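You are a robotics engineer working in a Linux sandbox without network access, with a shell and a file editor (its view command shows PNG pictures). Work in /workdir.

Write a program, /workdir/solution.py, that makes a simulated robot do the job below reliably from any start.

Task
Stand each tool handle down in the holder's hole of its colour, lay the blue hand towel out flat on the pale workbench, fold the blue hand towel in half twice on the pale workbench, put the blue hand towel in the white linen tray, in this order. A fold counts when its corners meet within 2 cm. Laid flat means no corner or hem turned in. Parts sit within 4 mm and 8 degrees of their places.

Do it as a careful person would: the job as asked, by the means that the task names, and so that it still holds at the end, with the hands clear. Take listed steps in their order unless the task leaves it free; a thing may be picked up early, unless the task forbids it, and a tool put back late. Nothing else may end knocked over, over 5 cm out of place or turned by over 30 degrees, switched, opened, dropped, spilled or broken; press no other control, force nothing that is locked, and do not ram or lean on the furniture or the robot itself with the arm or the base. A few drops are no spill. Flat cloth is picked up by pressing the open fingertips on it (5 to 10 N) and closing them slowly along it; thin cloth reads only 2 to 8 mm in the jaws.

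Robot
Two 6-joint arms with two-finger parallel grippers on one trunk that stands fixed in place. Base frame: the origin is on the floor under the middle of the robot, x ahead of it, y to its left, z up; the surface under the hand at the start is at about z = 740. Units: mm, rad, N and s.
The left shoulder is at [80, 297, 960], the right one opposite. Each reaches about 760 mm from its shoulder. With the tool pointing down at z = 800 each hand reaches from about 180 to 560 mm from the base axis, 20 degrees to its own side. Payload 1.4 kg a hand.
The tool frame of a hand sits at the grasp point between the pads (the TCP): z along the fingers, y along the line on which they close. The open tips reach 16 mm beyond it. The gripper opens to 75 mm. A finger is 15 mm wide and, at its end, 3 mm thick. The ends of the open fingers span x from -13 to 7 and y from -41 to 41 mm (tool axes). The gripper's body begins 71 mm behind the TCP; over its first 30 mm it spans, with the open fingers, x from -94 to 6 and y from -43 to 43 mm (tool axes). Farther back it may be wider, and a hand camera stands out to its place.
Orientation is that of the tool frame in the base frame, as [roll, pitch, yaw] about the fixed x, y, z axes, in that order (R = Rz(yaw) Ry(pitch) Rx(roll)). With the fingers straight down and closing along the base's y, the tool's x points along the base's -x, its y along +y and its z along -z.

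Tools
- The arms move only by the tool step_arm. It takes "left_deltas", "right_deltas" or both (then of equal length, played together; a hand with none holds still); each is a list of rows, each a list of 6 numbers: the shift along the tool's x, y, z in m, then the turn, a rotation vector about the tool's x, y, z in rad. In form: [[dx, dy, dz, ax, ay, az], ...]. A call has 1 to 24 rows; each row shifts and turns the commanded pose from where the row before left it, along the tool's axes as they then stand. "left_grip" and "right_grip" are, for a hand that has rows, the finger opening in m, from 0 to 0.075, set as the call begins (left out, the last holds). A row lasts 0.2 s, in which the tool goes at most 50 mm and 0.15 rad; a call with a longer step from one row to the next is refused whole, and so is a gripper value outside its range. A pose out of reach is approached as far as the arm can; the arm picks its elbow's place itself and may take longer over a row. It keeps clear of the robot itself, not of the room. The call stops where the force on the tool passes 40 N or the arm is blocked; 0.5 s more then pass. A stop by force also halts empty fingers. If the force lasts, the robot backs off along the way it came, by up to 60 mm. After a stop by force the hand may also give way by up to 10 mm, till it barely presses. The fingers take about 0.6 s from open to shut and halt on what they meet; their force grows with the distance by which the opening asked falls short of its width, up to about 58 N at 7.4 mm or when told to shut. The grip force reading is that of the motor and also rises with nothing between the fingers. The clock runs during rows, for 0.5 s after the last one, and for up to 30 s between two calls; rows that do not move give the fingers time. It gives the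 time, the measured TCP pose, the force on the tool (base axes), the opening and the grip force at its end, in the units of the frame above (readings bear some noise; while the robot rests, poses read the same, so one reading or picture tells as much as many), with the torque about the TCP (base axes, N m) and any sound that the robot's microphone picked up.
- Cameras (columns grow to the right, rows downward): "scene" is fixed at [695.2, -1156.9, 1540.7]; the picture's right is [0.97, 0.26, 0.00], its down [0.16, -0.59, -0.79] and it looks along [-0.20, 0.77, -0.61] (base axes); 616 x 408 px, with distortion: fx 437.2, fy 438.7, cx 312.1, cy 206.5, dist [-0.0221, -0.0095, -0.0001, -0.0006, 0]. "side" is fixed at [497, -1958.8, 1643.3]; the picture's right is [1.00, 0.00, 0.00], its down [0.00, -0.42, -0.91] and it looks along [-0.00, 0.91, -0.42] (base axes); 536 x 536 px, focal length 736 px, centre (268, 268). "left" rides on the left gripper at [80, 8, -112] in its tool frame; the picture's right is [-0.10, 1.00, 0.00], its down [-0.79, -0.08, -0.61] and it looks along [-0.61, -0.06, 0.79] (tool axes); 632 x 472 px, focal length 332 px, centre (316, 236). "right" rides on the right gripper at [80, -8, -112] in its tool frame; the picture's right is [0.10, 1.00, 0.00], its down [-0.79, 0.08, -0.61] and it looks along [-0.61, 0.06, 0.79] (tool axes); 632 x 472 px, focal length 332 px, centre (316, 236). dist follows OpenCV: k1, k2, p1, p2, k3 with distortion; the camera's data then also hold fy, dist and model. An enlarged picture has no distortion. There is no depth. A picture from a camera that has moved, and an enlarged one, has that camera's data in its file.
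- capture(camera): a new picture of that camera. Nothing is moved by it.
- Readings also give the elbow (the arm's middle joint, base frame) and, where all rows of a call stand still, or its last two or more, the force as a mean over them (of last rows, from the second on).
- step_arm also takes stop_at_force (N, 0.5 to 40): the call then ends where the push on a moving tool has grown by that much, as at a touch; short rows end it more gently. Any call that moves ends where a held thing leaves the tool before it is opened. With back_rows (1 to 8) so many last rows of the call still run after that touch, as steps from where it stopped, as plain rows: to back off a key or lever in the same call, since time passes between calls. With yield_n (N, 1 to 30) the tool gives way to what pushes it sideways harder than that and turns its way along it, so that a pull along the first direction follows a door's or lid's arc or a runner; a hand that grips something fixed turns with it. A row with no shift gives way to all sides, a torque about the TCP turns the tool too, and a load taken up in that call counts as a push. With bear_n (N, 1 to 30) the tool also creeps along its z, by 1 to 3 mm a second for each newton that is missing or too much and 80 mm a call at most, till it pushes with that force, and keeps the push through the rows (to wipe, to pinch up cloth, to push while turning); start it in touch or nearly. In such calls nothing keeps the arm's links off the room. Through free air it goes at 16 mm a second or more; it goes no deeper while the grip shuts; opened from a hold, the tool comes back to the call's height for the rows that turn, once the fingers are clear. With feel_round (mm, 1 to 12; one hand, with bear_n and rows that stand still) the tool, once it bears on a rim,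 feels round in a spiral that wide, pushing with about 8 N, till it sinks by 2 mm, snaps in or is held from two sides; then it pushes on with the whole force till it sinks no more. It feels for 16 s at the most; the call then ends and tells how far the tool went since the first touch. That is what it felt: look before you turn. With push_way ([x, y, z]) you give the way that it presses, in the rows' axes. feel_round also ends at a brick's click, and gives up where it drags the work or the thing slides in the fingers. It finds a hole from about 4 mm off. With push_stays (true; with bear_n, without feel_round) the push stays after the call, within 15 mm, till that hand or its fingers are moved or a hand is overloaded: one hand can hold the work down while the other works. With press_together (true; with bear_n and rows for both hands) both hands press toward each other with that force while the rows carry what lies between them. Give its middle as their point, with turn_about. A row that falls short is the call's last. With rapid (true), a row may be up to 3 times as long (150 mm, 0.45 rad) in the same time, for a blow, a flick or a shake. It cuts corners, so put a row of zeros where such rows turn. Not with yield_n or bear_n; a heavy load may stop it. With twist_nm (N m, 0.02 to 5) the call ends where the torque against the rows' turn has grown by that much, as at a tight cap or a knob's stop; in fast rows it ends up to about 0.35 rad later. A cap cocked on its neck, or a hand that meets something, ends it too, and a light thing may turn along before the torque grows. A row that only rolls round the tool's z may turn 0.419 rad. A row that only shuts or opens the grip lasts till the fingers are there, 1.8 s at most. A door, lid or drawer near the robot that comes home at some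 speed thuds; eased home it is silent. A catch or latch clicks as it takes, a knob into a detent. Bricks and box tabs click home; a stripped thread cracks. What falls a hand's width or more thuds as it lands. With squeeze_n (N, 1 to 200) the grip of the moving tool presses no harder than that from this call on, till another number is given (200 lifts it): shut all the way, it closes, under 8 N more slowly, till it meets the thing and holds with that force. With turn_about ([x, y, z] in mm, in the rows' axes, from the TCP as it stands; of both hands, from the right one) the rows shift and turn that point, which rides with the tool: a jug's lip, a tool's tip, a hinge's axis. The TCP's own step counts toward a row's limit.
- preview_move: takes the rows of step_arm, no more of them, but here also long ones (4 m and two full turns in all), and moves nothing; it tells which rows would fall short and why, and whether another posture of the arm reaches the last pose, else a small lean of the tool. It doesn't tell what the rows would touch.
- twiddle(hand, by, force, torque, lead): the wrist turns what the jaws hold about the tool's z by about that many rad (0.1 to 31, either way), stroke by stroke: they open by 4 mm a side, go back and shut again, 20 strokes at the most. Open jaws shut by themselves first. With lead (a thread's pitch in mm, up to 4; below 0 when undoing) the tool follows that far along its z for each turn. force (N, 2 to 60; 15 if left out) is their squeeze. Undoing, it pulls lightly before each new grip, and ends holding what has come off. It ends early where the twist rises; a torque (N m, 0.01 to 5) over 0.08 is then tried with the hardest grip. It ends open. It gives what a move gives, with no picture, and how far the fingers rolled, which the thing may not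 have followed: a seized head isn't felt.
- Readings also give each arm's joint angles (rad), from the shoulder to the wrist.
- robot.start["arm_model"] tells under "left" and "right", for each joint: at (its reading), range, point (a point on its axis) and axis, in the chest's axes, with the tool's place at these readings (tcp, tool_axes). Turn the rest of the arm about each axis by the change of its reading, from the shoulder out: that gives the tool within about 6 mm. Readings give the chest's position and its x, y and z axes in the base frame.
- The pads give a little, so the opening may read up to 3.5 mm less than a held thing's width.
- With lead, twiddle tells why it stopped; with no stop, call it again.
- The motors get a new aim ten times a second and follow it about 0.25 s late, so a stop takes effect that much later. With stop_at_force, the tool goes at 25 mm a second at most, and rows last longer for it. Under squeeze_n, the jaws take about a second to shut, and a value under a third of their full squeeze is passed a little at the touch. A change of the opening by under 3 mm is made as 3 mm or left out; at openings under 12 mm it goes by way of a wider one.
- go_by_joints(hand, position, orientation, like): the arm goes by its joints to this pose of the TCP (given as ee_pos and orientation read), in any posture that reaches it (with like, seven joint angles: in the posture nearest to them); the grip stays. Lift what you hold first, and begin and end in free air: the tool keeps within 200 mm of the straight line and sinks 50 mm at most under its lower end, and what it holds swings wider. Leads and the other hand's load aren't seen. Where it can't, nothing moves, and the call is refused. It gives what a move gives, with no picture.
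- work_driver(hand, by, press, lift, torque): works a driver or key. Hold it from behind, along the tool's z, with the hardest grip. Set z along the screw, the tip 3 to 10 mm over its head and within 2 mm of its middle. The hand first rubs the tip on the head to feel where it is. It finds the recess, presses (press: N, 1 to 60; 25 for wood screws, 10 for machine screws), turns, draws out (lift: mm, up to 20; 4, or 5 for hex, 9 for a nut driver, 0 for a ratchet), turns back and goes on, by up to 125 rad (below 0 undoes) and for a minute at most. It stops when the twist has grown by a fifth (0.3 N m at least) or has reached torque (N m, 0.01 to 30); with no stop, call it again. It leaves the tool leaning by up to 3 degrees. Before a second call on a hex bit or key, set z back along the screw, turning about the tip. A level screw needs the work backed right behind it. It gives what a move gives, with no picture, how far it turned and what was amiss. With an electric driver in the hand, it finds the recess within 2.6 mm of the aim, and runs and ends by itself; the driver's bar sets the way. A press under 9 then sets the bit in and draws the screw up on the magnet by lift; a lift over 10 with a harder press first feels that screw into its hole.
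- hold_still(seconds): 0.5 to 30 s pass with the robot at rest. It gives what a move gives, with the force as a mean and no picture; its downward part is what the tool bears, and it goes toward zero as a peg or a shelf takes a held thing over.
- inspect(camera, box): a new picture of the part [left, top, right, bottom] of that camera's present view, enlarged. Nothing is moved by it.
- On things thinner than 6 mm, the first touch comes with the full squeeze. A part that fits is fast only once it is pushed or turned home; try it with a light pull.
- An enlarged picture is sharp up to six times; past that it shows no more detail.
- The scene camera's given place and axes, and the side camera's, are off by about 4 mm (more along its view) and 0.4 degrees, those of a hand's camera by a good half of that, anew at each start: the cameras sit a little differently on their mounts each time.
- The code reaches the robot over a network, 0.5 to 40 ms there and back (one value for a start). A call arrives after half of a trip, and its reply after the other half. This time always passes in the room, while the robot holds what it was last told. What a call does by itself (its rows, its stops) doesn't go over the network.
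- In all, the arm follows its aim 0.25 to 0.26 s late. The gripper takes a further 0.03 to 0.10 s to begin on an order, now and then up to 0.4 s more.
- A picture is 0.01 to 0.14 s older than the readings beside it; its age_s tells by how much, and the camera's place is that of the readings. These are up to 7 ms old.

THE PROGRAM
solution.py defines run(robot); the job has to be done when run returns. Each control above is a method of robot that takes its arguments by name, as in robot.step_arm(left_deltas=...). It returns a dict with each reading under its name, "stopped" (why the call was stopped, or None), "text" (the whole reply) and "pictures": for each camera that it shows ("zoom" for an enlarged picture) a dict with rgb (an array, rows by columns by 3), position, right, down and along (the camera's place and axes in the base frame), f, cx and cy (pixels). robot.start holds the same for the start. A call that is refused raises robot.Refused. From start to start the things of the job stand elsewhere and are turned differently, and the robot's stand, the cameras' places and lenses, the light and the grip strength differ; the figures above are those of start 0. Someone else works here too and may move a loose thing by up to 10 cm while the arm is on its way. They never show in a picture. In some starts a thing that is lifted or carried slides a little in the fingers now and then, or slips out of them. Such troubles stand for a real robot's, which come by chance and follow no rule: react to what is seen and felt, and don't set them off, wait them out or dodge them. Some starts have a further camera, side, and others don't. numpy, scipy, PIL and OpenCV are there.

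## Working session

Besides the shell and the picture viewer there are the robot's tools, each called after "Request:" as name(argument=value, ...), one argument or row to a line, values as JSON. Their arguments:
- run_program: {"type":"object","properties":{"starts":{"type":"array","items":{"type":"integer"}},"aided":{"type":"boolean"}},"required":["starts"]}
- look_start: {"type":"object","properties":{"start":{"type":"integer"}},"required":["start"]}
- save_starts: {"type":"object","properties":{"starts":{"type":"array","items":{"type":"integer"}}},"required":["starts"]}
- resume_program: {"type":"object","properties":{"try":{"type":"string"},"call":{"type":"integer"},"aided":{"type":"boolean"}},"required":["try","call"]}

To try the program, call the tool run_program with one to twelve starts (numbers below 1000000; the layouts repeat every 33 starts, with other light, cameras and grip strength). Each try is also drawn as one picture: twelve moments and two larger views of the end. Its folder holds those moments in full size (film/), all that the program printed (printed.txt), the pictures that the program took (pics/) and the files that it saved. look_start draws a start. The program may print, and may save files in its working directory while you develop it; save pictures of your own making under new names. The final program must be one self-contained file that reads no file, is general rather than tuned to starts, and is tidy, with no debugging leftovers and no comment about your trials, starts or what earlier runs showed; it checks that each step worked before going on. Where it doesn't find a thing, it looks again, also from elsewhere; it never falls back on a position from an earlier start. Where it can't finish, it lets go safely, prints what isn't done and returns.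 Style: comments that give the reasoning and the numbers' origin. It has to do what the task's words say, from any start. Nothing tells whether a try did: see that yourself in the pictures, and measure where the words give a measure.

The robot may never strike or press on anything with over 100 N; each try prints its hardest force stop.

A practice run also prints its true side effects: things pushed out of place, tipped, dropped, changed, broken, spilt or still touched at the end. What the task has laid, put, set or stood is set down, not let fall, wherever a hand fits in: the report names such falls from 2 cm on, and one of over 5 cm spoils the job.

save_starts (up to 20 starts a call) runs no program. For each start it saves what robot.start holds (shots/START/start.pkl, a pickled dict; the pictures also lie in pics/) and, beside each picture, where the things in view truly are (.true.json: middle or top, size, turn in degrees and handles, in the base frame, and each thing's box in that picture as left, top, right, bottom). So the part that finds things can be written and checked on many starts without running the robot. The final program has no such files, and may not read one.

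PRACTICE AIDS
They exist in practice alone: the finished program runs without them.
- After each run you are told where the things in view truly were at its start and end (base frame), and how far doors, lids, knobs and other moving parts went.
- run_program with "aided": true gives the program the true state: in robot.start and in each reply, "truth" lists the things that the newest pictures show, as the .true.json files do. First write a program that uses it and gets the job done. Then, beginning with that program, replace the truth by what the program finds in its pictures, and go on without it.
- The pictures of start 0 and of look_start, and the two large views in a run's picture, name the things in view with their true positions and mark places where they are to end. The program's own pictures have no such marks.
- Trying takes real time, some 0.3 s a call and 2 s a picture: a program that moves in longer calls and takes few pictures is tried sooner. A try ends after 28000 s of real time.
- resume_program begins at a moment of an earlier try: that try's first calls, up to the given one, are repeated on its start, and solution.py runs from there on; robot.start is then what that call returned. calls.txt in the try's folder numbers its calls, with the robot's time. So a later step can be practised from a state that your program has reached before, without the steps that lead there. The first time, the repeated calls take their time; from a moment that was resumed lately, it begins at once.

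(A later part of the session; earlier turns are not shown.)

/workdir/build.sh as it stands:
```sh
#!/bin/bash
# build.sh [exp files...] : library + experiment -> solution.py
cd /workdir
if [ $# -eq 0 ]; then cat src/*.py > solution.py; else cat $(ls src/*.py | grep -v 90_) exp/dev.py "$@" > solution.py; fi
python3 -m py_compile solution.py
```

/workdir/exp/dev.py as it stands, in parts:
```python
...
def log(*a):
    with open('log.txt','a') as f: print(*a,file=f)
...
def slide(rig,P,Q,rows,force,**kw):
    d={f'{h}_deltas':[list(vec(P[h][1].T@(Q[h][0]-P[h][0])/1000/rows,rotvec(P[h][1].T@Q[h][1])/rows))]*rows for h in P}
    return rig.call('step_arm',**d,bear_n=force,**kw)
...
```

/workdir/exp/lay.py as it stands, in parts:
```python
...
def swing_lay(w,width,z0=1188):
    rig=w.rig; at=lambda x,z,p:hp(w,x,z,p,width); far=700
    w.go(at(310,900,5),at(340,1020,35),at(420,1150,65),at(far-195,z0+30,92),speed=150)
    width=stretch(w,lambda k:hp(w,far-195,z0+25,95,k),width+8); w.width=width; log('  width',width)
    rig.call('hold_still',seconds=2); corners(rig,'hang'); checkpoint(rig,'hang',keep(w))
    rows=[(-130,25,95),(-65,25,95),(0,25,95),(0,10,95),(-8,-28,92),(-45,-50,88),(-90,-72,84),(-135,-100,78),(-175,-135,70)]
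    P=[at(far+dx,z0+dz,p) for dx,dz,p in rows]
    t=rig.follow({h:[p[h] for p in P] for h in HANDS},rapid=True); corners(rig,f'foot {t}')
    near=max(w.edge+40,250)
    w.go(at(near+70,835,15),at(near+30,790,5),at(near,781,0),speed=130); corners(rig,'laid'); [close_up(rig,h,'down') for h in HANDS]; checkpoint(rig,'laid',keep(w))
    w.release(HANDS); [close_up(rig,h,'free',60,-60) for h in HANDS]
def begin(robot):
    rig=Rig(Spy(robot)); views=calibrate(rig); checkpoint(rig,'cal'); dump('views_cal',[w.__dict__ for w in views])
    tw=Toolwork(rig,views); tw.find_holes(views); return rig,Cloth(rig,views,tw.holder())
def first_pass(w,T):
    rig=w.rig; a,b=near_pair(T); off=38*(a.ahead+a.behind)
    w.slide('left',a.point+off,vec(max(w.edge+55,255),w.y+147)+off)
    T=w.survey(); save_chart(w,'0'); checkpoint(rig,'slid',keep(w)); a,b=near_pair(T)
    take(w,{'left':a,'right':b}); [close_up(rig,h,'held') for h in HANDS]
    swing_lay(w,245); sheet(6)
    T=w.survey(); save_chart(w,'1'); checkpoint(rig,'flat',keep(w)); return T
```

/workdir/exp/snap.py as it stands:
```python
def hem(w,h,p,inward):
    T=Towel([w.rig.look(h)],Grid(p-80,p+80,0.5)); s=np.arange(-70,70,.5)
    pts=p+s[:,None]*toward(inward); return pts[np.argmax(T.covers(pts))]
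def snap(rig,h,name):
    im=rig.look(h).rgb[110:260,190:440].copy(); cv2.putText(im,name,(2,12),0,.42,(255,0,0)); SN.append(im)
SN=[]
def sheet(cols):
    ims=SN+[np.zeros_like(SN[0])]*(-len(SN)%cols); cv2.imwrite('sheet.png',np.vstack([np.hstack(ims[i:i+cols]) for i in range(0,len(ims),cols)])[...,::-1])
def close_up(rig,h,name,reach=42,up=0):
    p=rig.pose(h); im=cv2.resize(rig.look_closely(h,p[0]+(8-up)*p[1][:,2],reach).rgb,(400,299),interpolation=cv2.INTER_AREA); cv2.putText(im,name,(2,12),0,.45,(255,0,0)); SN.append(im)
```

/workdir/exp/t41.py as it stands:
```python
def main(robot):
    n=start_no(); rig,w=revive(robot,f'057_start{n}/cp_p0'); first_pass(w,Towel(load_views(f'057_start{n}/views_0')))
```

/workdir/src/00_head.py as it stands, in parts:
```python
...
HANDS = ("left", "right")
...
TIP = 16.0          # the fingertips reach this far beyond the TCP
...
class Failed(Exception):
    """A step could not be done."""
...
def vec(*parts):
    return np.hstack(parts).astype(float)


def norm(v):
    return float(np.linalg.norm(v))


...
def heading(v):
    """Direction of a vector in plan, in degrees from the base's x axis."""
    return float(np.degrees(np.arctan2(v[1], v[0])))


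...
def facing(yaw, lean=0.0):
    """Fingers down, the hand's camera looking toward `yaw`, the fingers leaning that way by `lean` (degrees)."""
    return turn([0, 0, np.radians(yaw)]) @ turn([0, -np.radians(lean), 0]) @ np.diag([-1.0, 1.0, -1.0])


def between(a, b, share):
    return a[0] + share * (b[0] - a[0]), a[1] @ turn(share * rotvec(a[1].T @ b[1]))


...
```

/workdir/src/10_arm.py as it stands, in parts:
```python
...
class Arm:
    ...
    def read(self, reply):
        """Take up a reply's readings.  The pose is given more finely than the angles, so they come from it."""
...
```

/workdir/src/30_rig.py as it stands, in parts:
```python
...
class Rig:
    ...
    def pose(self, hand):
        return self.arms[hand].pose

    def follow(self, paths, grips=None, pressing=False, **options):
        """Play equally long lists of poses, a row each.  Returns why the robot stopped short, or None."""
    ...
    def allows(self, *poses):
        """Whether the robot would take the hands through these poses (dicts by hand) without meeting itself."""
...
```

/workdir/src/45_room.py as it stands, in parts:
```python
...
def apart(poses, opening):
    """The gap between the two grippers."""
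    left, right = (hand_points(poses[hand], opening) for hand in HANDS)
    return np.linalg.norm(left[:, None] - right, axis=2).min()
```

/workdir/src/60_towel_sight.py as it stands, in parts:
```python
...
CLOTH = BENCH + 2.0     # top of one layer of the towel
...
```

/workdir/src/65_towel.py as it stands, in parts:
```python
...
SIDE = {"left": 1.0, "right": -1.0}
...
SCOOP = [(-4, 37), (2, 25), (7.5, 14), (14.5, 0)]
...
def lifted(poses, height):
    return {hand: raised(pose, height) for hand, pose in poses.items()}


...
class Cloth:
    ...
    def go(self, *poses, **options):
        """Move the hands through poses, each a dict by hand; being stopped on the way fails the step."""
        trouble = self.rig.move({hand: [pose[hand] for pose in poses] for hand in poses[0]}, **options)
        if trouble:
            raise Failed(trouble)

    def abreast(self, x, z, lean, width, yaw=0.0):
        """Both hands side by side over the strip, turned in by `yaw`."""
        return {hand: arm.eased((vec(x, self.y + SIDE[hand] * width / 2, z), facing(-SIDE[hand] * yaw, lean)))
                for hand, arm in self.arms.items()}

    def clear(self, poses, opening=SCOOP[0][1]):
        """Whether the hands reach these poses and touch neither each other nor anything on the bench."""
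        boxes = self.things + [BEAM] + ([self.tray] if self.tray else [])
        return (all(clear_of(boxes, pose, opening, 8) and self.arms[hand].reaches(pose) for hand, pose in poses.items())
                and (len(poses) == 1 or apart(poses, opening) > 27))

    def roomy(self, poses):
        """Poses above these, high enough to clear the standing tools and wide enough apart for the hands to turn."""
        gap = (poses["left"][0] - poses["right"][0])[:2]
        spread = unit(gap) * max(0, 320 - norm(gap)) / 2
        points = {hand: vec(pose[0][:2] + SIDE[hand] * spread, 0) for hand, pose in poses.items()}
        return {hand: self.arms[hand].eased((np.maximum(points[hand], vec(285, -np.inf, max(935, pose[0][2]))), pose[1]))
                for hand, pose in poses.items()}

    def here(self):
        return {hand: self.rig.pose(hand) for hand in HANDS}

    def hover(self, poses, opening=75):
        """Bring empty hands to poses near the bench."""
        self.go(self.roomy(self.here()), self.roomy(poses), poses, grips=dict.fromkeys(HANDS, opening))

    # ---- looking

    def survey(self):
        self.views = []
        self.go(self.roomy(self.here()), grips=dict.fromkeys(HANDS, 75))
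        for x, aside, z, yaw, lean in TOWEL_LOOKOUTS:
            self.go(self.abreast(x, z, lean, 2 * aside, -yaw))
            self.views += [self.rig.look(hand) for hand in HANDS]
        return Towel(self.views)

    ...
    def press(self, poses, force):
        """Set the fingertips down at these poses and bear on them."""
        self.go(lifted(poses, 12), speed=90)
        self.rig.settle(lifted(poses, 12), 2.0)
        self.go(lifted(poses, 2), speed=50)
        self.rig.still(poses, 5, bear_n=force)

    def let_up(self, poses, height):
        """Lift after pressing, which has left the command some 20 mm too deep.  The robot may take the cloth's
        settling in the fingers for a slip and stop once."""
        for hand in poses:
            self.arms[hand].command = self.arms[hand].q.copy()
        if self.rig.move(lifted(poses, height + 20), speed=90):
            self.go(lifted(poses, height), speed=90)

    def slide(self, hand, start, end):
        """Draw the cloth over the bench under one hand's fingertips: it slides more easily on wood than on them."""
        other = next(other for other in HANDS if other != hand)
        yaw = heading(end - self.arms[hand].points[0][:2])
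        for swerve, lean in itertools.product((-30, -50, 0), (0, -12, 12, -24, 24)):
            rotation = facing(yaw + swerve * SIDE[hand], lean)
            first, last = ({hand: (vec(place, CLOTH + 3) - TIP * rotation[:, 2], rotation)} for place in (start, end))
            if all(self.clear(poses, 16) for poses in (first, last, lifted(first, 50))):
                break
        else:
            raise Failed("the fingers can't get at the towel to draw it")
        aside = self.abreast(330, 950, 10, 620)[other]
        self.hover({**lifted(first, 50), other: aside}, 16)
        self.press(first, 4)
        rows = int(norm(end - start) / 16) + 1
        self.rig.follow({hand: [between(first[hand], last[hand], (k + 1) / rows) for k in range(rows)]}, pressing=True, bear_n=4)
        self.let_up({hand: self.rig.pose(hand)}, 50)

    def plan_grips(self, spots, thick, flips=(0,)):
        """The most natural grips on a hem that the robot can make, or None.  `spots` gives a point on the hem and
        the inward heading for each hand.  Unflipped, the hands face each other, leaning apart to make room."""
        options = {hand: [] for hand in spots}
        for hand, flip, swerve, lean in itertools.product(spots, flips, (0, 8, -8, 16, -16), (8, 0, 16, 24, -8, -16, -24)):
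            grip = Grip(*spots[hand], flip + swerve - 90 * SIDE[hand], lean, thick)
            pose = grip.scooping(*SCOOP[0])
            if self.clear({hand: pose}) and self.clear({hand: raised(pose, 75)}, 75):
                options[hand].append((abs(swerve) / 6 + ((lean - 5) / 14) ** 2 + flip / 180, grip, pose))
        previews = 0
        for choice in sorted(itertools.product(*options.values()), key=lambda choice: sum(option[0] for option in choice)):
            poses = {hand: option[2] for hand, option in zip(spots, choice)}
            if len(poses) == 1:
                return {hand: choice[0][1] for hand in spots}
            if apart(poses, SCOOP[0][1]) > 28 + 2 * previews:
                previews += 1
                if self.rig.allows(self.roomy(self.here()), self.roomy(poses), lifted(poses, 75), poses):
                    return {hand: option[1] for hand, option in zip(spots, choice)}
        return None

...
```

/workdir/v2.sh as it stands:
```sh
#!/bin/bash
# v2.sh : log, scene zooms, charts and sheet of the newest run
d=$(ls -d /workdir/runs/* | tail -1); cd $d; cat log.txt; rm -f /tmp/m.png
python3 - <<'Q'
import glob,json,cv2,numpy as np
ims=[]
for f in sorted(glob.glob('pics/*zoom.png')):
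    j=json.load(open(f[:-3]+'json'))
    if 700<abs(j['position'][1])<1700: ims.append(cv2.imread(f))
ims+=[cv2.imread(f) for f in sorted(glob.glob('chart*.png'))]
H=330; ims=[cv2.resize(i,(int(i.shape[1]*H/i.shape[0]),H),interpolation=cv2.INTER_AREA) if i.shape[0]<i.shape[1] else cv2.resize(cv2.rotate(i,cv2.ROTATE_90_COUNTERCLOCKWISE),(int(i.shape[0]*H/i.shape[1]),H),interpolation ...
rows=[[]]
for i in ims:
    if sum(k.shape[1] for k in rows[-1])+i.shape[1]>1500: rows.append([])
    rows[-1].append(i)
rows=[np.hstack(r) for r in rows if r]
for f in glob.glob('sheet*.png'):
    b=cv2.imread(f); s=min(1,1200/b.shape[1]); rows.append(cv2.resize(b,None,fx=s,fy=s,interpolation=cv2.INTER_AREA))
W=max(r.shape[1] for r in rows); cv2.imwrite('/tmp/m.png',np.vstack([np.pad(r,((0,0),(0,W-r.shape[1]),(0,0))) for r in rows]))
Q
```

```bash
cd /workdir && cat src/55_tools.py && sed -n 1,145p src/40_calib.py
```

```text
# ---------------------------------------------------------------- standing the tools in the holder

# A lying tool is taken with the fingers leaning toward its butt.  It then stands upright when they lean by
# 90 degrees less that, which keeps the camera over the rest.  More lean, or a hold farther from the butt,
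# would bring the fingers' slanting backs onto the rest's second rail.
PICK_LEAN, HOLD_AT = 28.0, 60.0
BITE = 10.5                     # the TCP over the tool's axis: the fingertips then reach 8 mm under it
HOLE_DEPTH = 36.0
OVER_TOOLS = HOLDER_TOP + 150   # the TCP passes over standing tools at this height
LOOKOUTS = [(340, 300, -90, -20), (470, 300, -90, -5), (300, 400, 0, 0), (500, 380, 0, 30), (520, 160, 0, 30),
            (330, 130, 0, 0), (250, 300, 0, -10), (450, 0, -20, 25)]      # x, y, yaw, lean


class Toolwork:
    """The left hand stands the tools in their holes, while the right hand's camera watches from the side."""

    def __init__(self, rig, views):
        self.rig, self.arm = rig, rig.arms["left"]
        self.views = list(views)        # the newest last
        self.holes = {}
        self.notches = {}               # where each tool lay on the rest
        self.standing = set()

    def look(self):
        self.views.append(self.rig.look("left"))
        return self.views[-1]

    def go(self, *poses, **options):
        """Move the left hand; being stopped on the way, as by a tool slipping out, fails the step."""
        trouble = self.rig.move({"left": list(poses)}, **options)
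        if trouble:
            raise Failed(trouble)

    def rise(self):
        point, rotation = self.arm.pose
        self.go(self.arm.eased((vec(point[:2], max(point[2], OVER_TOOLS)), rotation)))

    def look_round(self):
        for x, y, yaw, lean in LOOKOUTS:
            self.go(self.arm.eased((vec(x, y, OVER_TOOLS + 15), facing(yaw, lean))), grips={"left": 75})
            yield self.look()

    # The holder

    def find_holes(self, views):
        """Each hole is where the views agree.  Filled or hidden holes keep their place in the row."""
        found = {colour: [] for colour in COLOURS}
        for view in views:
            for colour in set(COLOURS) - self.standing:
                found[colour] += [ring for ring in [find_ring(view, colour)] if ring is not None]
        found = {colour: np.median(rings, axis=0) for colour, rings in found.items() if rings}
        if self.holes and found:
            old, new = np.array([self.holes[colour] for colour in found]), np.array(list(found.values()))
            spin = turn([0, 0, np.arctan2(cross(old - old[0], new - new[0]).sum(), ((old - old[0]) * (new - new[0])).sum())])
            found = {colour: new.mean(axis=0) + spin[:2, :2] @ (hole - old.mean(axis=0)) for colour, hole in self.holes.items()}
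        if len(found) == len(COLOURS) and abs(np.ptp(self.along_row(found)) - 4 * HOLE_PITCH) < 8:
            self.holes = found
            return True
        return False

    @staticmethod
    def along_row(holes):
        points = np.array(list(holes.values()))
        return points @ fit_line(points)[1]

    def holder(self):
        """The holder and what stands in it, as things to keep clear of."""
        middle, way, _ = fit_line(np.array(list(self.holes.values())))
        return [Box(middle, heading(way), 190, 60, HOLDER_TOP)] + [
            Box(self.holes[colour], 0, 24, 24, HOLDER_TOP + 120) for colour in self.standing]

    def watch(self):
        """From here the right camera looks along the row at 25 degrees, so that no tool hides another."""
        place = self.holder()[0].middle - 450 * toward(65)
        self.rig.move({"right": (vec(place, 960), facing(65, 40))})

    # Picking a tool up

    def glimpses(self, colour):
        """Where a tool may lie: by the pictures at hand, newest first, and then by new ones."""
        for view in itertools.chain(self.views[:-22:-1], self.look_round()):
            yield from handles(view, colour)[:1]

    def find_tool(self, colour):
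        """Bring the camera over the tool and return its butt and neck."""
        tried = []
        for handle in self.glimpses(colour):
            if any(norm(handle.middle - middle) < 25 for middle in tried):
                continue
            tried.append(handle.middle)
            for _ in range(3):
                middle, yaw = handle.middle, heading(handle.way)
                poses = [(middle + vec(20 * toward(way), height), facing(way, lean)) for height in (58, 100, 190)
                         for way in sorted((yaw, yaw + 180), key=lambda way: abs(wrap(way + 60))) for lean in (-PICK_LEAN, -10, 10)]
                poses = [pose for pose in poses if self.arm.reaches(pose) and clear_of(self.holder() + [BEAM], pose, 75, 8)]
                if not poses:
                    break
                self.go_over(poses[0], 75)
                near = [seen for seen in handles(self.look(), colour) if norm(seen.middle - middle) < 130]
                if not near:
                    break
                handle = near[0]
                if handle.whole:
                    return self.fix_height(colour, handle)[::self.right_way(colour, handle)]
            self.rise()
        raise Failed("it is nowhere to be seen")

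    def right_way(self, colour, handle):
        """1 if the views of this handle agree on which end is its butt, -1 if they say it is the other.
        In the gripper's shadow the ferrule is hard to make out, so earlier views have their say."""
        vote = handle.sure
        for view in self.views[-2:-22:-1]:
            if abs(vote) > 0.3:
                break
            vote += sum(other.sure * (other.way @ handle.way) for other in handles(view, colour)
                        if other.whole and norm(other.middle - handle.middle) < 15)
        return 1 if vote >= 0 else -1

    def fix_height(self, colour, handle):
        """A handle that seems as long as it is lies as high as on the rest; any other takes a second view."""
        if abs(handle.length - HANDLE_LENGTH) < 2.5:
            return handle.ends
        point, rotation = self.arm.pose
        aside = 45 * rotation[:, 1] * np.sign((point[:2] - self.holder()[0].middle) @ rotation[:2, 1])
        self.go((point + aside + 30 * UP, rotation))
        ends = handle.eye + (handle.ends - handle.eye) * HANDLE_LENGTH / handle.length
        for other in handles(self.look(), colour)[:1]:
            if other.whole and norm(other.ends[0] - handle.ends[0]) < 25:
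                ends = (ends + [meeting((handle.eye, other.eye), pair) for pair in zip(handle.ends, other.ends)]) / 2
        ends[:, 2] = np.maximum(ends[:, 2], BENCH + HANDLE_RADIUS)
        return ends

    def go_over(self, pose, opening):
        """Go to a pose the straight way if that is clear of the holder and its tools, else over them."""
        now = self.arm.pose
        if all(clear_of(self.holder(), between(now, pose, share), opening, 6) for share in np.linspace(0.1, 0.9, 9)):
            self.go(pose, grips={"left": opening})
        else:
            above = [self.arm.eased((vec(point[:2], OVER_TOOLS), rotation)) for point, rotation in (now, pose)]
            self.go(*above, pose, grips={"left": opening})

    def grasp(self, ends, lean, flip=0):
        """The pose that holds a lying tool; flipped, the camera is on the side of its tip."""
        way = unit(ends[1] - ends[0])
        rotation = facing(heading(way) + flip, lean + np.degrees(np.arcsin(way[2])) * (-1 if flip else 1))
        return ends[0] + HOLD_AT * way + (BITE if lean < 0 else BITE - 2) * UP, rotation

    def take(self, pose):
        self.go_over(raised(pose, 25), 26)
        self.rig.settle({"left": raised(pose, 25)}, 2.5)
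        self.go(pose, speed=50)
        self.rig.settle({"left": pose})
        self.rig.still(["left"], 4, grips={"left": 0})
        if not 8 < self.arm.opening < 16:
            raise Failed(f"the fingers closed to {self.arm.opening:.0f} mm")

    def pick_up(self, colour):
        """Take the tool so that it can be stood upright.  Returns its butt in the tool frame."""
        for _ in range(2):
            ends = self.find_tool(colour)
            self.notches.setdefault(colour, ends)
            boxes = self.holder() + [BEAM]
            pose = self.grasp(ends, -PICK_LEAN)
            if self.arm.reaches(pose) and clear_of(boxes, pose, 26):
                self.take(pose)
                point, rotation = self.arm.pose
                return rotation.T @ (ends[0] - point) * [1, 0, 1]       # the fingers centre it
            # A tool that has fallen awkwardly goes back into its notch first.
            for lean, flip in itertools.product((0, 15, -15), (0, 180)):
                pose, back = self.grasp(ends, lean, flip), self.grasp(self.notches[colour], lean, flip)
                if self.arm.reaches(pose, back) and clear_of(boxes, pose, 26, 0):
                    self.take(pose)
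                    self.go(raised(pose, 70), speed=100)
                    self.go(raised(back, 60), raised(back, 15))
                    self.rig.settle({"left": raised(back, 15)})
                    self.go(back, speed=50)
                    self.rig.still(["left"], 3, grips={"left": 26})
                    self.go(raised(back, 50))
                    self.look()
                    break
            else:
                break
        raise Failed("it lies where the hand can't take it")

    # Putting it into its hole

    def sight(self, colour, butt):
        """Compare the held handle with its ring in both hand cameras.  Each tells how far they are apart across
        its view, whatever the error in its own pose.  Returns the hole, the butt and the handle's slant."""
        hole = self.holes[colour]
        # Faint first guesses from the arm's readings stand in for a view that fails.
        ways, holes, offsets, slants = list(0.1 * np.eye(2)), list(0.1 * hole), list(0.1 * (butt[:2] - hole)), [0, 0]
        feet = []
        for view in (self.look(), self.rig.look_closely("right", vec(hole, HOLDER_TOP + 20), 55)):
            ring = find_ring(view, colour, hole)
            seen = None if ring is None else upright_handle(view, colour, ring, HOLDER_TOP + 8)
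            if seen is not None:
                for column, value in zip((ways, holes, offsets, slants, feet), (seen[0], seen[0] @ ring) + seen[1:]):
                    column.append(value)
        if not feet:
            return None
        hole, offset, slant = np.linalg.lstsq(ways, np.column_stack([holes, offsets, slants]), rcond=None)[0].T
        return hole, vec(hole + offset, feet[0]), slant

    def insert(self, colour, held):
        """Stand the held tool in its hole; `held` is its butt in the tool frame."""
        rig, rotation = self.rig, facing(0, 90 - PICK_LEAN)

        def butt():
            return self.arm.pose[0] + self.arm.pose[1] @ held

        def over(place, height):
            return vec(place, HOLDER_TOP + height) - rotation @ held, rotation

        hole = self.holes[colour]
        midway = vec(hole[0] - 150, (hole[1] + self.arm.pose[0][1]) / 2, 890), facing(-60, 0)
        self.go(raised(self.arm.pose, 35), midway, over(hole - (60, 0), 45), over(hole, 32))
        for attempt in range(10):
            self.go(over(hole, 18), speed=60)
            seen = self.sight(colour, butt())
            if seen is None:
                # The holder may have been moved: look at it from farther back, and come again.
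                self.go(over(hole - (90, 0), 50))
                if self.arm.opening < 8 or not self.find_holes([self.look()]):
                    raise Failed("the tool or its hole is out of sight")
                hole = self.holes[colour]
                self.go(over(hole - (60, 0), 45), over(hole, 32))
                continue
            hole, foot, slant = seen
            held = self.arm.pose[1].T @ (foot - self.arm.pose[0])
            if norm(slant) > 0.08 and attempt < 6:      # it has turned in the fingers by more than the hole allows
                rotation = turn(np.arctan(vec(slant[1], -slant[0], 0))) @ rotation
                continue
            # The wrist is soft: a butt that lands on the rim slides away from the robot, so aim a little short.
            aim = hole - ((1.2, 2.5, 0.0)[attempt % 3], 0)
            self.go(over(aim, 6), speed=50)
            rig.settle({"left": over(aim, 6)}, 1.0)
            self.go(over(aim, -9), speed=30)
            if butt()[2] < HOLDER_TOP - 4:
                break
        else:
            raise Failed("it would not go into its hole")
        # Go down till the camera is just over the lying tools; the tool slides the last few millimetres.
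        room = hand_points(over(hole, 0), 13)[:, 2].min() - (ON_REST + HANDLE_RADIUS + 6)
        self.go(over(hole, -np.clip(room, 12, HOLE_DEPTH - 3)), speed=45)
        rig.still(["left"], 3, grips={"left": 24})
        point = self.arm.pose[0]
        self.go(*[(point + shift, rotation) for shift in ((0, 0, 14), (-30, 0, 28), (-70, 0, 55))])

    def stands(self, colour):
        """Seen by the right camera: the handle comes straight up out of its hole."""
        hole = self.holes[colour]
        view = self.rig.look_closely("right", vec(hole, HOLDER_TOP + 20), 55)
        seen = upright_handle(view, colour, hole, HOLDER_TOP + 8)
        return seen is not None and abs(seen[1]) < 10 and abs(seen[2]) < 0.14 and seen[3] < HOLDER_TOP + 13

    def let_go(self, colour):
        """After a failed step: a tool still in the hand is laid back into its notch, and the hand goes up."""
        self.go(self.arm.eased(raised(self.arm.pose, 45)))
        if 8 < self.arm.opening < 16 and colour in self.notches:
            back = self.grasp(self.notches[colour], -PICK_LEAN)
            self.go((vec(back[0][:2], 890), facing(-60, 0)), raised(back, 30), raised(back, 2))
            self.rig.still(["left"], 3, grips={"left": 26})
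        self.rise()
        self.views.clear()

    def run(self):
        """Returns the colours of the tools that don't stand in their holes."""
        if not (self.find_holes(self.views) or self.find_holes(self.look_round())):
            return list(COLOURS)
        self.watch()
        # From the far end of the row, so that the right camera's view of the next hole stays free.
        for colour in sorted(COLOURS, key=lambda colour: -self.holes[colour][1]):
            for _ in range(4):
                try:
                    self.insert(colour, self.pick_up(colour))
                except Failed as failure:
                    print(f"the {colour} tool: {failure}")
                    self.let_go(colour)
                if self.stands(colour):
                    self.standing.add(colour)
                    break
        self.rise()
        return [colour for colour in COLOURS if not self.stands(colour)]

# ---------------------------------------------------------------- calibration

# Where the left hand goes to look at the bench (x, y, z, yaw, lean).  The postures span those of the job
# and stay 100 mm over anything on the bench.  The right hand takes them mirrored and half a round later,
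# so that the hands are never both near the middle.
SURVEY = [(330, 300, 900, -85, -20), (440, 280, 920, -10, 30), (330, 250, 1000, 0, 0), (400, 220, 900, 60, 0),
          (330, 130, 960, 20, 0), (440, 70, 910, -20, 20), (290, 60, 910, -50, 0), (420, 150, 920, -70, 5)]
FINGERTIPS = np.array([[4.8, -39.7, TIP], [4.8, 39.7, TIP]])      # the open tips' corners that the camera sees


def woody(rgb):
    """Pale wood under any of the lights: clearly more red than blue, and not as red as paint."""
    red, green, blue = np.moveaxis(rgb.astype(np.float32) + 1, -1, 0)
    return (red > 1.25 * blue) & (green > 1.12 * blue) & (green > 0.7 * red) & (red > 60)


def gripper_outline(pictures):
    """The gripper is what stays dark or grey while the room passes behind it.  Returns its mask and its two tips."""
    stack = np.array([picture["rgb"][..., :3] for picture in pictures])
    bright = np.percentile(stack.max(axis=3), 70, axis=0)
    level = (np.median(bright[-60:, 250:380]) + np.median(bright[:150])) / 2
    colourless = np.ptp(stack, axis=3).max(axis=0) < 30        # facets that catch the light
    mask = patches(cv2.morphologyEx(((bright < level) | colourless).astype(np.uint8), cv2.MORPH_OPEN, disc(1)))[0]
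    middle = int(pictures[0]["cx"])
    tips = []
    for first, part in ((0, mask[:, :middle]), (middle, mask[:, middle:])):
        rows, columns = np.nonzero(part)
        tips.append((first + columns[rows <= rows.min() + 1].mean(), rows.min()))
    mask[:np.min(tips, axis=0)[1].astype(int) - 2] = False
    holes = ndimage.binary_fill_holes(np.pad(mask, ((0, 1), (0, 0)), constant_values=True))[:-1]
    return grown(holes, 3), np.array(tips)


def bench_features(view):
    """SIFT features of the picture laid onto the bench, where grain looks alike from every side."""
    grid = Grid(view.position[:2] - 400, view.position[:2] + 400, 1.0)
    plan, seen = view.plan(grid)
    seen &= np.linalg.norm(grid.places() - view.position[:2], axis=2) < 1.7 * (view.position[2] - BENCH)
    grey = np.log(cv2.cvtColor(plan, cv2.COLOR_RGB2GRAY).astype(np.float32) + 10)
    weight = seen.astype(np.float32)
    detail = grey - cv2.blur(grey * weight, (21, 21)) / np.maximum(cv2.blur(weight, (21, 21)), 1e-3)
    left, top, width, height = cv2.boundingRect(seen.astype(np.uint8))
    crop = np.s_[top:top + height, left:left + width]
    image = np.clip(128 + 600 * detail * weight, 0, 255).astype(np.uint8)[crop]
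    sift = cv2.SIFT_create(0, 3, 0.02, 12)
    found = {key.pt: key for key in sift.detect(image, shrunk(seen, 4).astype(np.uint8)[crop])}
    keys = sorted(found.values(), key=lambda key: -key.response)[:1500]
    for key in keys:
        key.angle = 0       # the plan's turn is known to a few degrees
    keys, descriptors = sift.compute(image, keys)
    pixels = np.array([key.pt for key in keys]) + (left, top)
    places = grid.place(pixels)
    rays = (np.column_stack([places, np.full(len(places), BENCH)]) - view.position) @ view.axes
    # Only open, pale wood is the bench top itself: the tool board is darker, and its rest is crossed by tools.
    smooth = cv2.medianBlur(plan, 9)
    wood = woody(smooth) & seen
    pale = wood & (smooth[..., 1] > 0.72 * np.percentile(np.r_[smooth[..., 1][wood], 0], 85))
    on_wood = shrunk(pale | ~seen, 18)[tuple(pixels.astype(int).T[::-1])]
    descriptors /= np.linalg.norm(descriptors, axis=1, keepdims=True) + 1e-6
    return places.astype(np.float32), rays / rays[:, 2:], descriptors, on_wood


def match_features(a, b):
    """Index pairs of features that look alike and agree on one warp of the plan."""
    likeness = a[2] @ b[2].T
    for axis in range(2):       # 6 degrees and 25 mm of error shift a feature by less than this
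        likeness[np.abs(a[0][:, axis, None] - b[0][:, axis]) > 80] = 0
    rows, best = np.arange(len(likeness)), likeness.argmax(axis=1)
    first = likeness[rows, best]
    likeness[rows, best] = 0
    clear = (1 - first < 0.65 * (1 - likeness.max(axis=1))) & (first > 0.7)
    pairs = np.column_stack([rows[clear], best[clear]])
    if len(pairs) < 15:
        return pairs[:0]
    agree = cv2.findHomography(a[0][pairs[:, 0]], b[0][pairs[:, 1]], cv2.RANSAC, 5.0)[1]
    pairs = pairs[agree.ravel() > 0] if agree is not None else pairs[:0]
    return pairs[::max(1, len(pairs) // 80)] if len(pairs) >= 12 else pairs[:0]


def fit_errors(arms, shots):
    """Fit both arms' errors to the shots, each (hand, link angles, picture).  Returns the gripper masks."""
    outlines = {hand: gripper_outline([shot[2] for shot in shots if shot[0] == hand]) for hand in HANDS}
    features = [bench_features(View(picture, arms[hand].camera_pose(arms[hand].true_pose(links)), outlines[hand][0]))
                for hand, links, picture in shots]
    matches = []
    for i, j in itertools.combinations(range(len(shots)), 2):
        a, b = match_features(features[i], features[j]).T
        matches.append((np.full(len(a), i), np.full(len(a), j), features[i][1][a], features[j][1][b], features[i][3][a] & features[j][3][b]))
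    first, second, rays_first, rays_second, on_wood = map(np.concatenate, zip(*matches))
    if min(np.bincount(np.r_[first, second], minlength=len(shots))[[s[0] == hand for s in shots]].sum()
           for hand in HANDS) < 300:
        raise Failed("the hand cameras see too little of the bench to calibrate the arms")
    lens = {hand: picture for hand, _, picture in shots}

    def misfits(x):
        errors = dict(zip(HANDS, x.reshape(2, -1) * Arm.SPREAD))
        poses = [arms[hand].camera_pose(arms[hand].true_pose(links, errors[hand]), errors[hand]) for hand, links, _ in shots]
        positions, axes = (np.array(part) for part in zip(*poses))
        slopes, hits = [], []
        for index, rays in ((first, rays_first), (second, rays_second)):
            rays = np.einsum("nij,nj->ni", axes[index], rays)
            slopes.append(rays[:, :2] / rays[:, 2:])
            hits.append(positions[index, :2] + slopes[-1] * (BENCH - positions[index, 2:]))
        # Two sights of one thing meet the bench at the same place, or, if it stands higher, apart along
        # `way` only.  The gaps are scaled to a 300 mm high camera, lest a shrunk world fit best.
        gap = (hits[0] - hits[1]) * 600 / (positions[first, 2:] + positions[second, 2:] - 2 * BENCH)
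        way = (slopes[0] - slopes[1]) / (np.linalg.norm(slopes[0] - slopes[1], axis=1, keepdims=True) + 1e-6)
        seen = np.r_[gap[:, 0] * way[:, 1] - gap[:, 1] * way[:, 0], (gap * way).sum(axis=1)[on_wood]]
        tips = [View(lens[hand], arms[hand].true_mount(errors[hand])).project(FINGERTIPS) - outlines[hand][1]
                for hand in HANDS]
        return seen, np.r_[np.ravel(tips) / 0.7, x]

    x = np.zeros(2 * len(Arm.SPREAD))
    for scale in (30, 15, 8, 4, 2, 1.5, 1, 1, 1, 1):
        seen, priors = misfits(x)
        # Matches of one picture share that picture's error, so about thirty of them count as one.
        weights = np.r_[1 / np.sqrt(30 * (scale ** 2 + seen ** 2)), np.ones(len(priors))]
        now = np.r_[seen, priors]
        jacobian = np.array([np.concatenate(misfits(x + 1e-3 * e)) - now for e in np.eye(len(x))]).T * 1e3
        x -= np.linalg.lstsq(jacobian * weights[:, None], now * weights, rcond=None)[0]
    misfit = float(np.median(np.abs(misfits(x)[0])))
    for hand, errors in zip(HANDS, x.reshape(2, -1)):
        arms[hand].errors = errors * Arm.SPREAD
    return {hand: outlines[hand][0] for hand in HANDS}, misfit


def calibrate(rig):
    """Find this start's errors of joints and cameras from pictures of the bench.  Returns those views."""
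    shots = [(hand, rig.arms[hand].links(), rig.robot.start["pictures"][hand]) for hand in HANDS]
    for k in range(len(SURVEY)):
        x, y, z, yaw, lean = SURVEY[k]
        left = vec(x, y, z), facing(yaw, lean)
        x, y, z, yaw, lean = SURVEY[(k + len(SURVEY) // 2) % len(SURVEY)]
        rig.move({"left": left, "right": (vec(x, -y, z), facing(-yaw, lean))}, grips={hand: 75 for hand in HANDS})
        shots += [(hand, rig.arms[hand].links(), rig.call("capture", camera=hand)["pictures"][hand]) for hand in HANDS]
    rig.gripper, misfit = fit_errors(rig.arms, shots)
    for hand in HANDS:      # the gripper's body is a neutral grey; it is made to read 48
        body = [picture["rgb"][-70:-5, 200:450, :3] for seen_by, _, picture in shots if seen_by == hand]
        rig.gains[hand] = 48 / np.mean(body, axis=(0, 1, 2))
    print(f"calibrated: pictures agree within {misfit:.2f} mm")
    arms = rig.arms
    return [View(picture, arms[hand].camera_pose(arms[hand].true_pose(links)), rig.gripper[hand], rig.gains[hand])
            for hand, links, picture in shots]
```

```bash
cd /workdir && ./v2.sh; ls runs | tail -5; cat shots/1/pics/*scene*.true.json | head -c 2500
```

```text
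   0 54 open 0.42 top 789.0 rect [366.9 -18.4] -7 [269.6 276.1] stray 104 area 56861.0 edges [104, 251, 294, 284]
CHECKPOINT slid call 54 clock 76.1
  grips [(array([265.5, 129.8]), -25, -90.0, 8), (array([ 222.3, -125.5]), -3, 90.0, 8)]
    left [269.1 147.4] 82 0.8 [262.2 132.9] -24
    right [ 218.2 -139.8] 91 0.2 [ 219.1 -123.8] -3
   ! 59 ["right hand out of reach, approached as far as the arm can: row 1 (row 1: the arm would meet the robot's body; short by 25.0 mm and 0.0 rad)"]
072_start198
073_start198
074_start198
075_start198
076_start199
{"time_s": 0.0, "things": [{"name": "clay tool holder", "centre": [512.0, 290.0, 771.0], "size": [190.0, 60.0, 45.0], "yaw": -90.0, "tilt": 0, "foot_top_z": [749.0, 794.0], "box": [359, 118, 380, 155]}, {"name": "red round brush", "centre": [252.0, 295.0, 767.0], "size": [13.0, 13.0, 150.0], "yaw": 135.0, "tilt": 90, "foot_top_z": [761.0, 774.0], "box": [300, 120, 310, 139]}, {"name": "blue flat brush", "centre": [297.0, 296.0, 767.0], "size": [14.0, 13.0, 148.0], "yaw": 135.0, "tilt": 90, "foot_top_z": [760.0, 774.0], "box": [311, 119, 320, 141]}, {"name": "green loop tool", "centre": [342.0, 293.0, 767.0], "size": [19.0, 13.0, 154.0], "yaw": 134.0, "tilt": 90, "foot_top_z": [758.0, 776.0], "box": [323, 121, 331, 143]}, {"name": "yellow ball tool", "centre": [387.0, 295.0, 767.0], "size": [13.0, 13.0, 150.0], "yaw": 139.0, "tilt": 90, "foot_top_z": [761.0, 774.0], "box": [334, 122, 342, 144]}, {"name": "black paddle tool", "centre": [432.0, 294.0, 767.0], "size": [13.0, 13.0, 152.0], "yaw": 137.0, "tilt": 90, "foot_top_z": [761.0, 774.0], "box": [346, 123, 353, 145]}, {"name": "blue hand towel", "centre": [371.0, -108.0, 757.0], "corners": [[300.0, -219.0, 742.0], [472.0, -165.0, 777.0], [481.0, -45.0, 742.0], [176.0, -31.0,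 734.0]], "top_z": 802.0, "own_corners": [[438.0, -85.0, 741.0], [466.0, -171.0, 789.0], [339.0, -223.0, 741.0], [176.0, -31.0, 734.0]], "lies_open": 0.35, "box": [261, 181, 358, 229]}, {"name": "pale workbench", "top": [532.0, -100.0, 740.0], "size": [1190.0, 690.0], "yaw": -90.0}, {"name": "kit tray", "top": [396.0, -505.0, 744.0], "size": [219.0, 314.0], "yaw": -87.0}, {"name": "tool rest", "centre": [342.0, 324.0, 757.0], "size": [108.0, 220.0, 17.0], "yaw": -90.0, "tilt": 0, "foot_top_z": [749.0, 766.0], "box": [298, 121, 356, 141]}, {"name": "tool board", "centre": [387.0, 290.0, 744.0], "size": [210.0, 330.0, 9.0], "yaw": -90.0, "tilt": 0, "foot_top_z": [740.0, 749.0], "box": [290, 121, 381, 159]}]}
```

View /tmp/m.png

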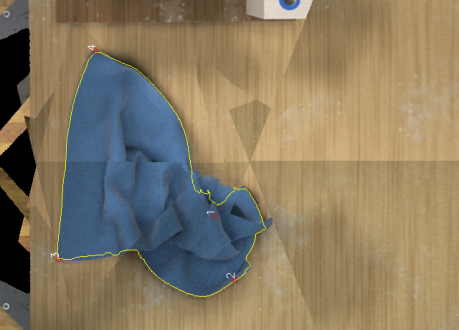

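```bash
cd /workdir && python3 - <<'E'
s=open('exp/lay.py').read()
s=s.replace("""    w.slide('left',a.point+off,vec(max(w.edge+55,255),w.y+147)+off)""","""    x=max(w.edge+70,285); tgt=vec(x,b.point[1]+np.sqrt(278**2-(x-b.point[0])**2)); log('  slide',a.point,b.point,tgt)
    w.slide('left',a.point+off,tgt+off)""")
open('exp/lay.py','w').write(s)
E
./build.sh exp/snap.py exp/lay.py exp/t41.py
```

```text
(no output)
```

Request:
resume_program(
  try="057_start199",
  call=33,
  aided=true,
)

```text
start 199: the program ran to its end; ended at 52 s after 1 calls; force stops 0; side effects: none; picture: runs/077_start199/film.png
truly, at the start (base frame, mm): clay tool holder middle [512.0, 290.0, 771.0], turned -90.0 degrees; red round brush middle [252.0, 295.0, 767.0], turned 135.0 degrees; blue flat brush middle [297.0, 296.0, 767.0], turned 135.0 degrees; green loop tool middle [342.0, 293.0, 767.0], turned 134.0 degrees; yellow ball tool middle [387.0, 295.0, 767.0], turned 139.0 degrees; black paddle tool middle [432.0, 294.0, 767.0], turned 137.0 degrees; blue hand towel middle [371.0, -108.0, 757.0], its own corners [[438.0, -85.0, 741.0], [466.0, -171.0, 789.0], [339.0, -223.0, 741.0], [176.0, -31.0, 734.0]], 35% lying open; pale workbench top [532.0, -100.0, 740.0], turned -90.0 degrees; kit tray top [396.0, -505.0, 744.0], turned -87.0 degrees; tool rest middle [342.0, 324.0, 757.0], turned -90.0 degrees; tool board middle [387.0, 290.0, 744.0], turned -90.0 degrees
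truly, at the end (base frame, mm): clay tool holder middle [512.0, 290.0, 771.0], turned -90.0 degrees; red round brush middle [252.0, 295.0, 767.0], turned 135.0 degrees; blue flat brush middle [297.0, 296.0, 767.0], turned 135.0 degrees; green loop tool middle [342.0, 293.0, 767.0], turned 134.0 degrees; yellow ball tool middle [387.0, 295.0, 767.0], turned 139.0 degrees; black paddle tool middle [432.0, 294.0, 767.0], turned 137.0 degrees; blue hand towel middle [371.0, -108.0, 757.0], its own corners [[438.0, -85.0, 741.0], [466.0, -171.0, 789.0], [339.0, -223.0, 741.0], [176.0, -31.0, 734.0]], 35% lying open; pale workbench top [532.0, -100.0, 740.0], turned -90.0 degrees; kit tray top [396.0, -505.0, 744.0], turned -87.0 degrees; white linen tray middle [396.0, -505.0, 755.0], turned -87.0 degrees; tool board middle [387.0, 290.0, 744.0], turned -90.0 degrees; tool rest middle [342.0, 324.0, 757.0], turned -90.0 degrees
EXC Failed('out of reach') [('main', 1571), ('first_pass', 1565), ('slide', 1302), ('hover', 1257), ('go', 1231)]
```

```bash
cd /workdir && ./v2.sh
```

```text
  slide [185.7 -27.2] [ 334.  -233.2] [285.   40.5]
   ! 34 ["left hand out of reach, approached as far as the arm can: row 16 (row 16: the arm would meet the robot's body; short by 13.0 mm and 0.0 rad)"]Traceback (most recent call last):
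  File "<stdin>", line 15, in <module>
ValueError: max() iterable argument is empty
```

View /tmp/m.png

```text
The path /tmp/m.png does not exist. Please provide a valid path.
```

```bash
cd /workdir && python3 - <<'E'
s=open('src/65_towel.py').read()
a=s.index("    def slide(self"); b=s.index("    def plan_grips")
s=s[:a]+'''    def slide(self, hand, start, end):
        """Draw the cloth over the bench under one hand's fingertips: it slides more easily on wood than on them."""
        for lean, swerve in itertools.product((-12, -24, 0, 12, 24), (30, 60, 0, -30)):
            rotation = facing(heading(start - self.arms[hand].points[0][:2]) + swerve * SIDE[hand], lean)
            first, last = ({hand: (vec(place, CLOTH + 3) - TIP * rotation[:, 2], rotation)} for place in (start, end))
            if self.clear(last, 16) and self.clear(first, 16) and self.allowed(first):
                break
        else:
            raise Failed("the fingers can't get at the towel to draw it")
        self.hover(lifted(first, 50), 16)
        self.press(first, 4)
        rows = int(norm(end - start) / 16) + 1
        self.rig.follow({hand: [between(first[hand], last[hand], (k + 1) / rows) for k in range(rows)]}, pressing=True, bear_n=4)
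        self.let_up({hand: self.rig.pose(hand)}, 50)

'''+s[b:]
a=s.index("    def hover(self"); b=s.index("    # ---- looking")
s=s[:a]+'''    def way_to(self, poses):
        """The way to poses near the bench; a hand that has none stands aside."""
        poses = {**self.abreast(330, 950, 10, 560), **poses}
        return self.roomy(self.here()), self.roomy(poses), poses

    def allowed(self, poses):
        """Whether the robot would take the hands there, with 8 mm to spare toward its own body."""
        return self.rig.allows(*self.way_to({hand: (point - (8, 0, 0), rotation) for hand, (point, rotation) in poses.items()}))

    def hover(self, poses, opening=75):
        self.go(*self.way_to(poses), grips=dict.fromkeys(HANDS, opening))

'''+s[b:]
s=s.replace('''            if len(poses) == 1:
                return {hand: choice[0][1] for hand in spots}
            if apart(poses, SCOOP[0][1]) > 28 + 2 * previews:
                previews += 1
                if self.rig.allows(self.roomy(self.here()), self.roomy(poses), lifted(poses, 75), poses):
''','''            if previews < 10 and (len(poses) == 1 or apart(poses, SCOOP[0][1]) > 28 + 2 * previews):
                previews += 1
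                if self.allowed(poses):
''')
open('src/65_towel.py','w').write(s)
E
./build.sh exp/snap.py exp/lay.py exp/t41.py
```

```text
(no output)
```

Request:
resume_program(
  try="057_start199",
  call=33,
  aided=true,
)

```text
start 199: the program ran to its end; ended at 123 s after 64 calls; force stops 0; side effects: none; picture: runs/078_start199/film.png
truly, at the start (base frame, mm): clay tool holder middle [512.0, 290.0, 771.0], turned -90.0 degrees; red round brush middle [252.0, 295.0, 767.0], turned 135.0 degrees; blue flat brush middle [297.0, 296.0, 767.0], turned 135.0 degrees; green loop tool middle [342.0, 293.0, 767.0], turned 134.0 degrees; yellow ball tool middle [387.0, 295.0, 767.0], turned 139.0 degrees; black paddle tool middle [432.0, 294.0, 767.0], turned 137.0 degrees; blue hand towel middle [371.0, -108.0, 757.0], its own corners [[438.0, -85.0, 741.0], [466.0, -171.0, 789.0], [339.0, -223.0, 741.0], [176.0, -31.0, 734.0]], 35% lying open; pale workbench top [532.0, -100.0, 740.0], turned -90.0 degrees; kit tray top [396.0, -505.0, 744.0], turned -87.0 degrees; tool rest middle [342.0, 324.0, 757.0], turned -90.0 degrees; tool board middle [387.0, 290.0, 744.0], turned -90.0 degrees
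truly, at the end (base frame, mm): clay tool holder middle [512.0, 290.0, 771.0], turned -90.0 degrees; red round brush middle [252.0, 295.0, 767.0], turned 135.0 degrees; blue flat brush middle [297.0, 296.0, 767.0], turned 135.0 degrees; green loop tool middle [342.0, 293.0, 767.0], turned 134.0 degrees; yellow ball tool middle [387.0, 295.0, 767.0], turned 139.0 degrees; black paddle tool middle [432.0, 294.0, 767.0], turned 137.0 degrees; blue hand towel middle [462.0, -13.0, 741.0], its own corners [[699.0, 133.0, 741.0], [698.0, -158.0, 741.0], [233.0, -159.0, 741.0], [241.0, 136.0, 741.0]], 99% lying open; pale workbench top [532.0, -100.0, 740.0], turned -90.0 degrees; kit tray top [396.0, -505.0, 744.0], turned -87.0 degrees; tool board middle [387.0, 290.0, 744.0], turned -90.0 degrees; tool rest middle [342.0, 324.0, 757.0], turned -90.0 degrees; white linen tray middle [396.0, -505.0, 755.0], turned -87.0 degrees
```

```bash
cd /workdir && ./v2.sh
```

```text
  slide [185.7 -27.2] [ 334.  -233.2] [285.   40.5]
   0 53 open 0.34 top 792.0 rect [366.  -70.9] -77 [242.2 230.1] stray 65 area 45507.0 edges [101, 191, 286, 214]
CHECKPOINT slid call 53 clock 71.1
  grips [(array([278.1,  48.4]), -20, -90.0, 8), (array([ 283.6, -202.9]), 16, 90.0, 8)]
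    left [282.8  64.4] 87 0.2 [277.4  49.4] -20
    right [ 286.7 -219.7] 87 0.5 [ 281.1 -204.7] 20
  held [1.8, 2.7]
  width 283.1180433551811
   77 hang [[504.0, 128.0, 1208.0], [506.0, -155.0, 1209.0]] [[507, 113, 766], [547, -151, 765], [524, -165, 1210], [518, 133, 1209]] 0.06 top 1219.0
CHECKPOINT hang call 77 clock 105.8
   79 foot None [[528.0, 131.0, 1054.0], [526.0, -151.0, 1054.0]] [[757, 136, 741], [761, -153, 741], [543, -161, 1046], [540, 134, 1050]] 0.47 top 1058.0
   81 laid [[250.0, 126.0, 780.0], [251.0, -147.0, 779.0]] [[699, 133, 741], [699, -158, 741], [250, -159, 759], [252, 135, 767]] 0.95 top 772.0
CHECKPOINT laid call 83 clock 112.4
   1 97 open 0.99 top 754.0 rect [462.3 -11.8] 0 [460.3 288.9] stray 8 area 133595.0 edges [291, 465, 295, 458]
CHECKPOINT flat call 97 clock 123.1
```

View /tmp/m.png

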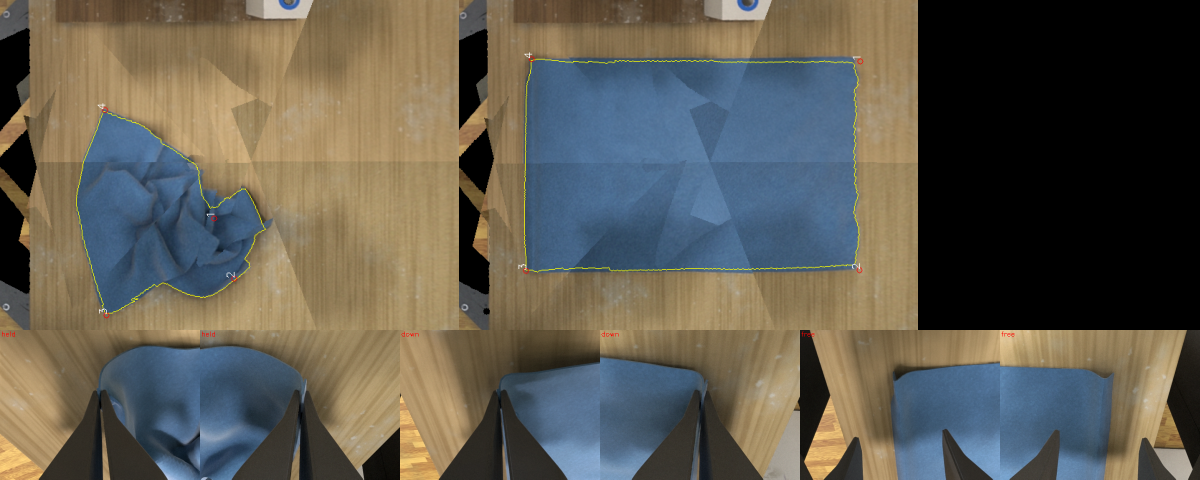

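```bash
cd /workdir && cat > exp/t42.py <<'E'
def main(robot):
    rig,w=begin(robot); log('edge',w.edge,'y',w.y,'tray',w.tray and (w.tray.middle,w.tray.yaw)); T=w.survey(); first_pass(w,T)
E
sed -i 's/near=max(w.edge+40,250)/near=max(w.edge+35,255)/' exp/lay.py
./build.sh exp/snap.py exp/lay.py exp/t42.py; cat exp/old65.txt | sed -n 1,400p | grep -n "def " ; cat m2.sh
```

```text
13:def on_cloth(place, yaw, lean):
19:def lifted(poses, height):
26:    def __init__(self, rig, views, things):
34:    def go(self, *poses, **options):
40:    def abreast(self, x, z, lean, width, yaw=0.0):
45:    def clear(self, poses, opening=SPAN):
51:    def survey(self):
59:    def touching(self, hand, place, yaw):
64:    def pinch(self, poses, span=SPAN, force=7):
79:    def release(self, hands, span=SPAN):
83:    def stretch(self, held, width):
93:    def shake_out(self):
100:        def at(x, z, lean, yaw=15):
126:    def carried(self, poses, middle, yaw, z):
133:    def plan_fold(self, ends, half, landings):
#!/bin/bash
# m2.sh cols width files... : montage
python3 - "$@" <<'P'
import sys,cv2,numpy as np
cols=int(sys.argv[1]); W=int(sys.argv[2]); fs=sys.argv[3:]; ims=[]
hs=[cv2.imread(f) for f in fs]; H=int(np.median([W*i.shape[0]/i.shape[1] for i in hs])); H=min(H,int(W*1.4))
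for f,im in zip(fs,hs):
    s=min(W/im.shape[1],H/im.shape[0]); im=cv2.resize(im,None,fx=s,fy=s,interpolation=cv2.INTER_AREA)
    c=np.zeros((H,W,3),np.uint8); c[:im.shape[0],:im.shape[1]]=im[:H,:W]; cv2.putText(c,f.replace('pics/','').replace('/workdir/runs/','')[-34:],(3,12),0,.4,(0,255,255)); ims.append(c)
while len(ims)%cols: ims.append(np.zeros_like(ims[0]))
cv2.imwrite('/tmp/m.png',np.vstack([np.hstack(ims[i:i+cols]) for i in range(0,len(ims),cols)]))
P
```

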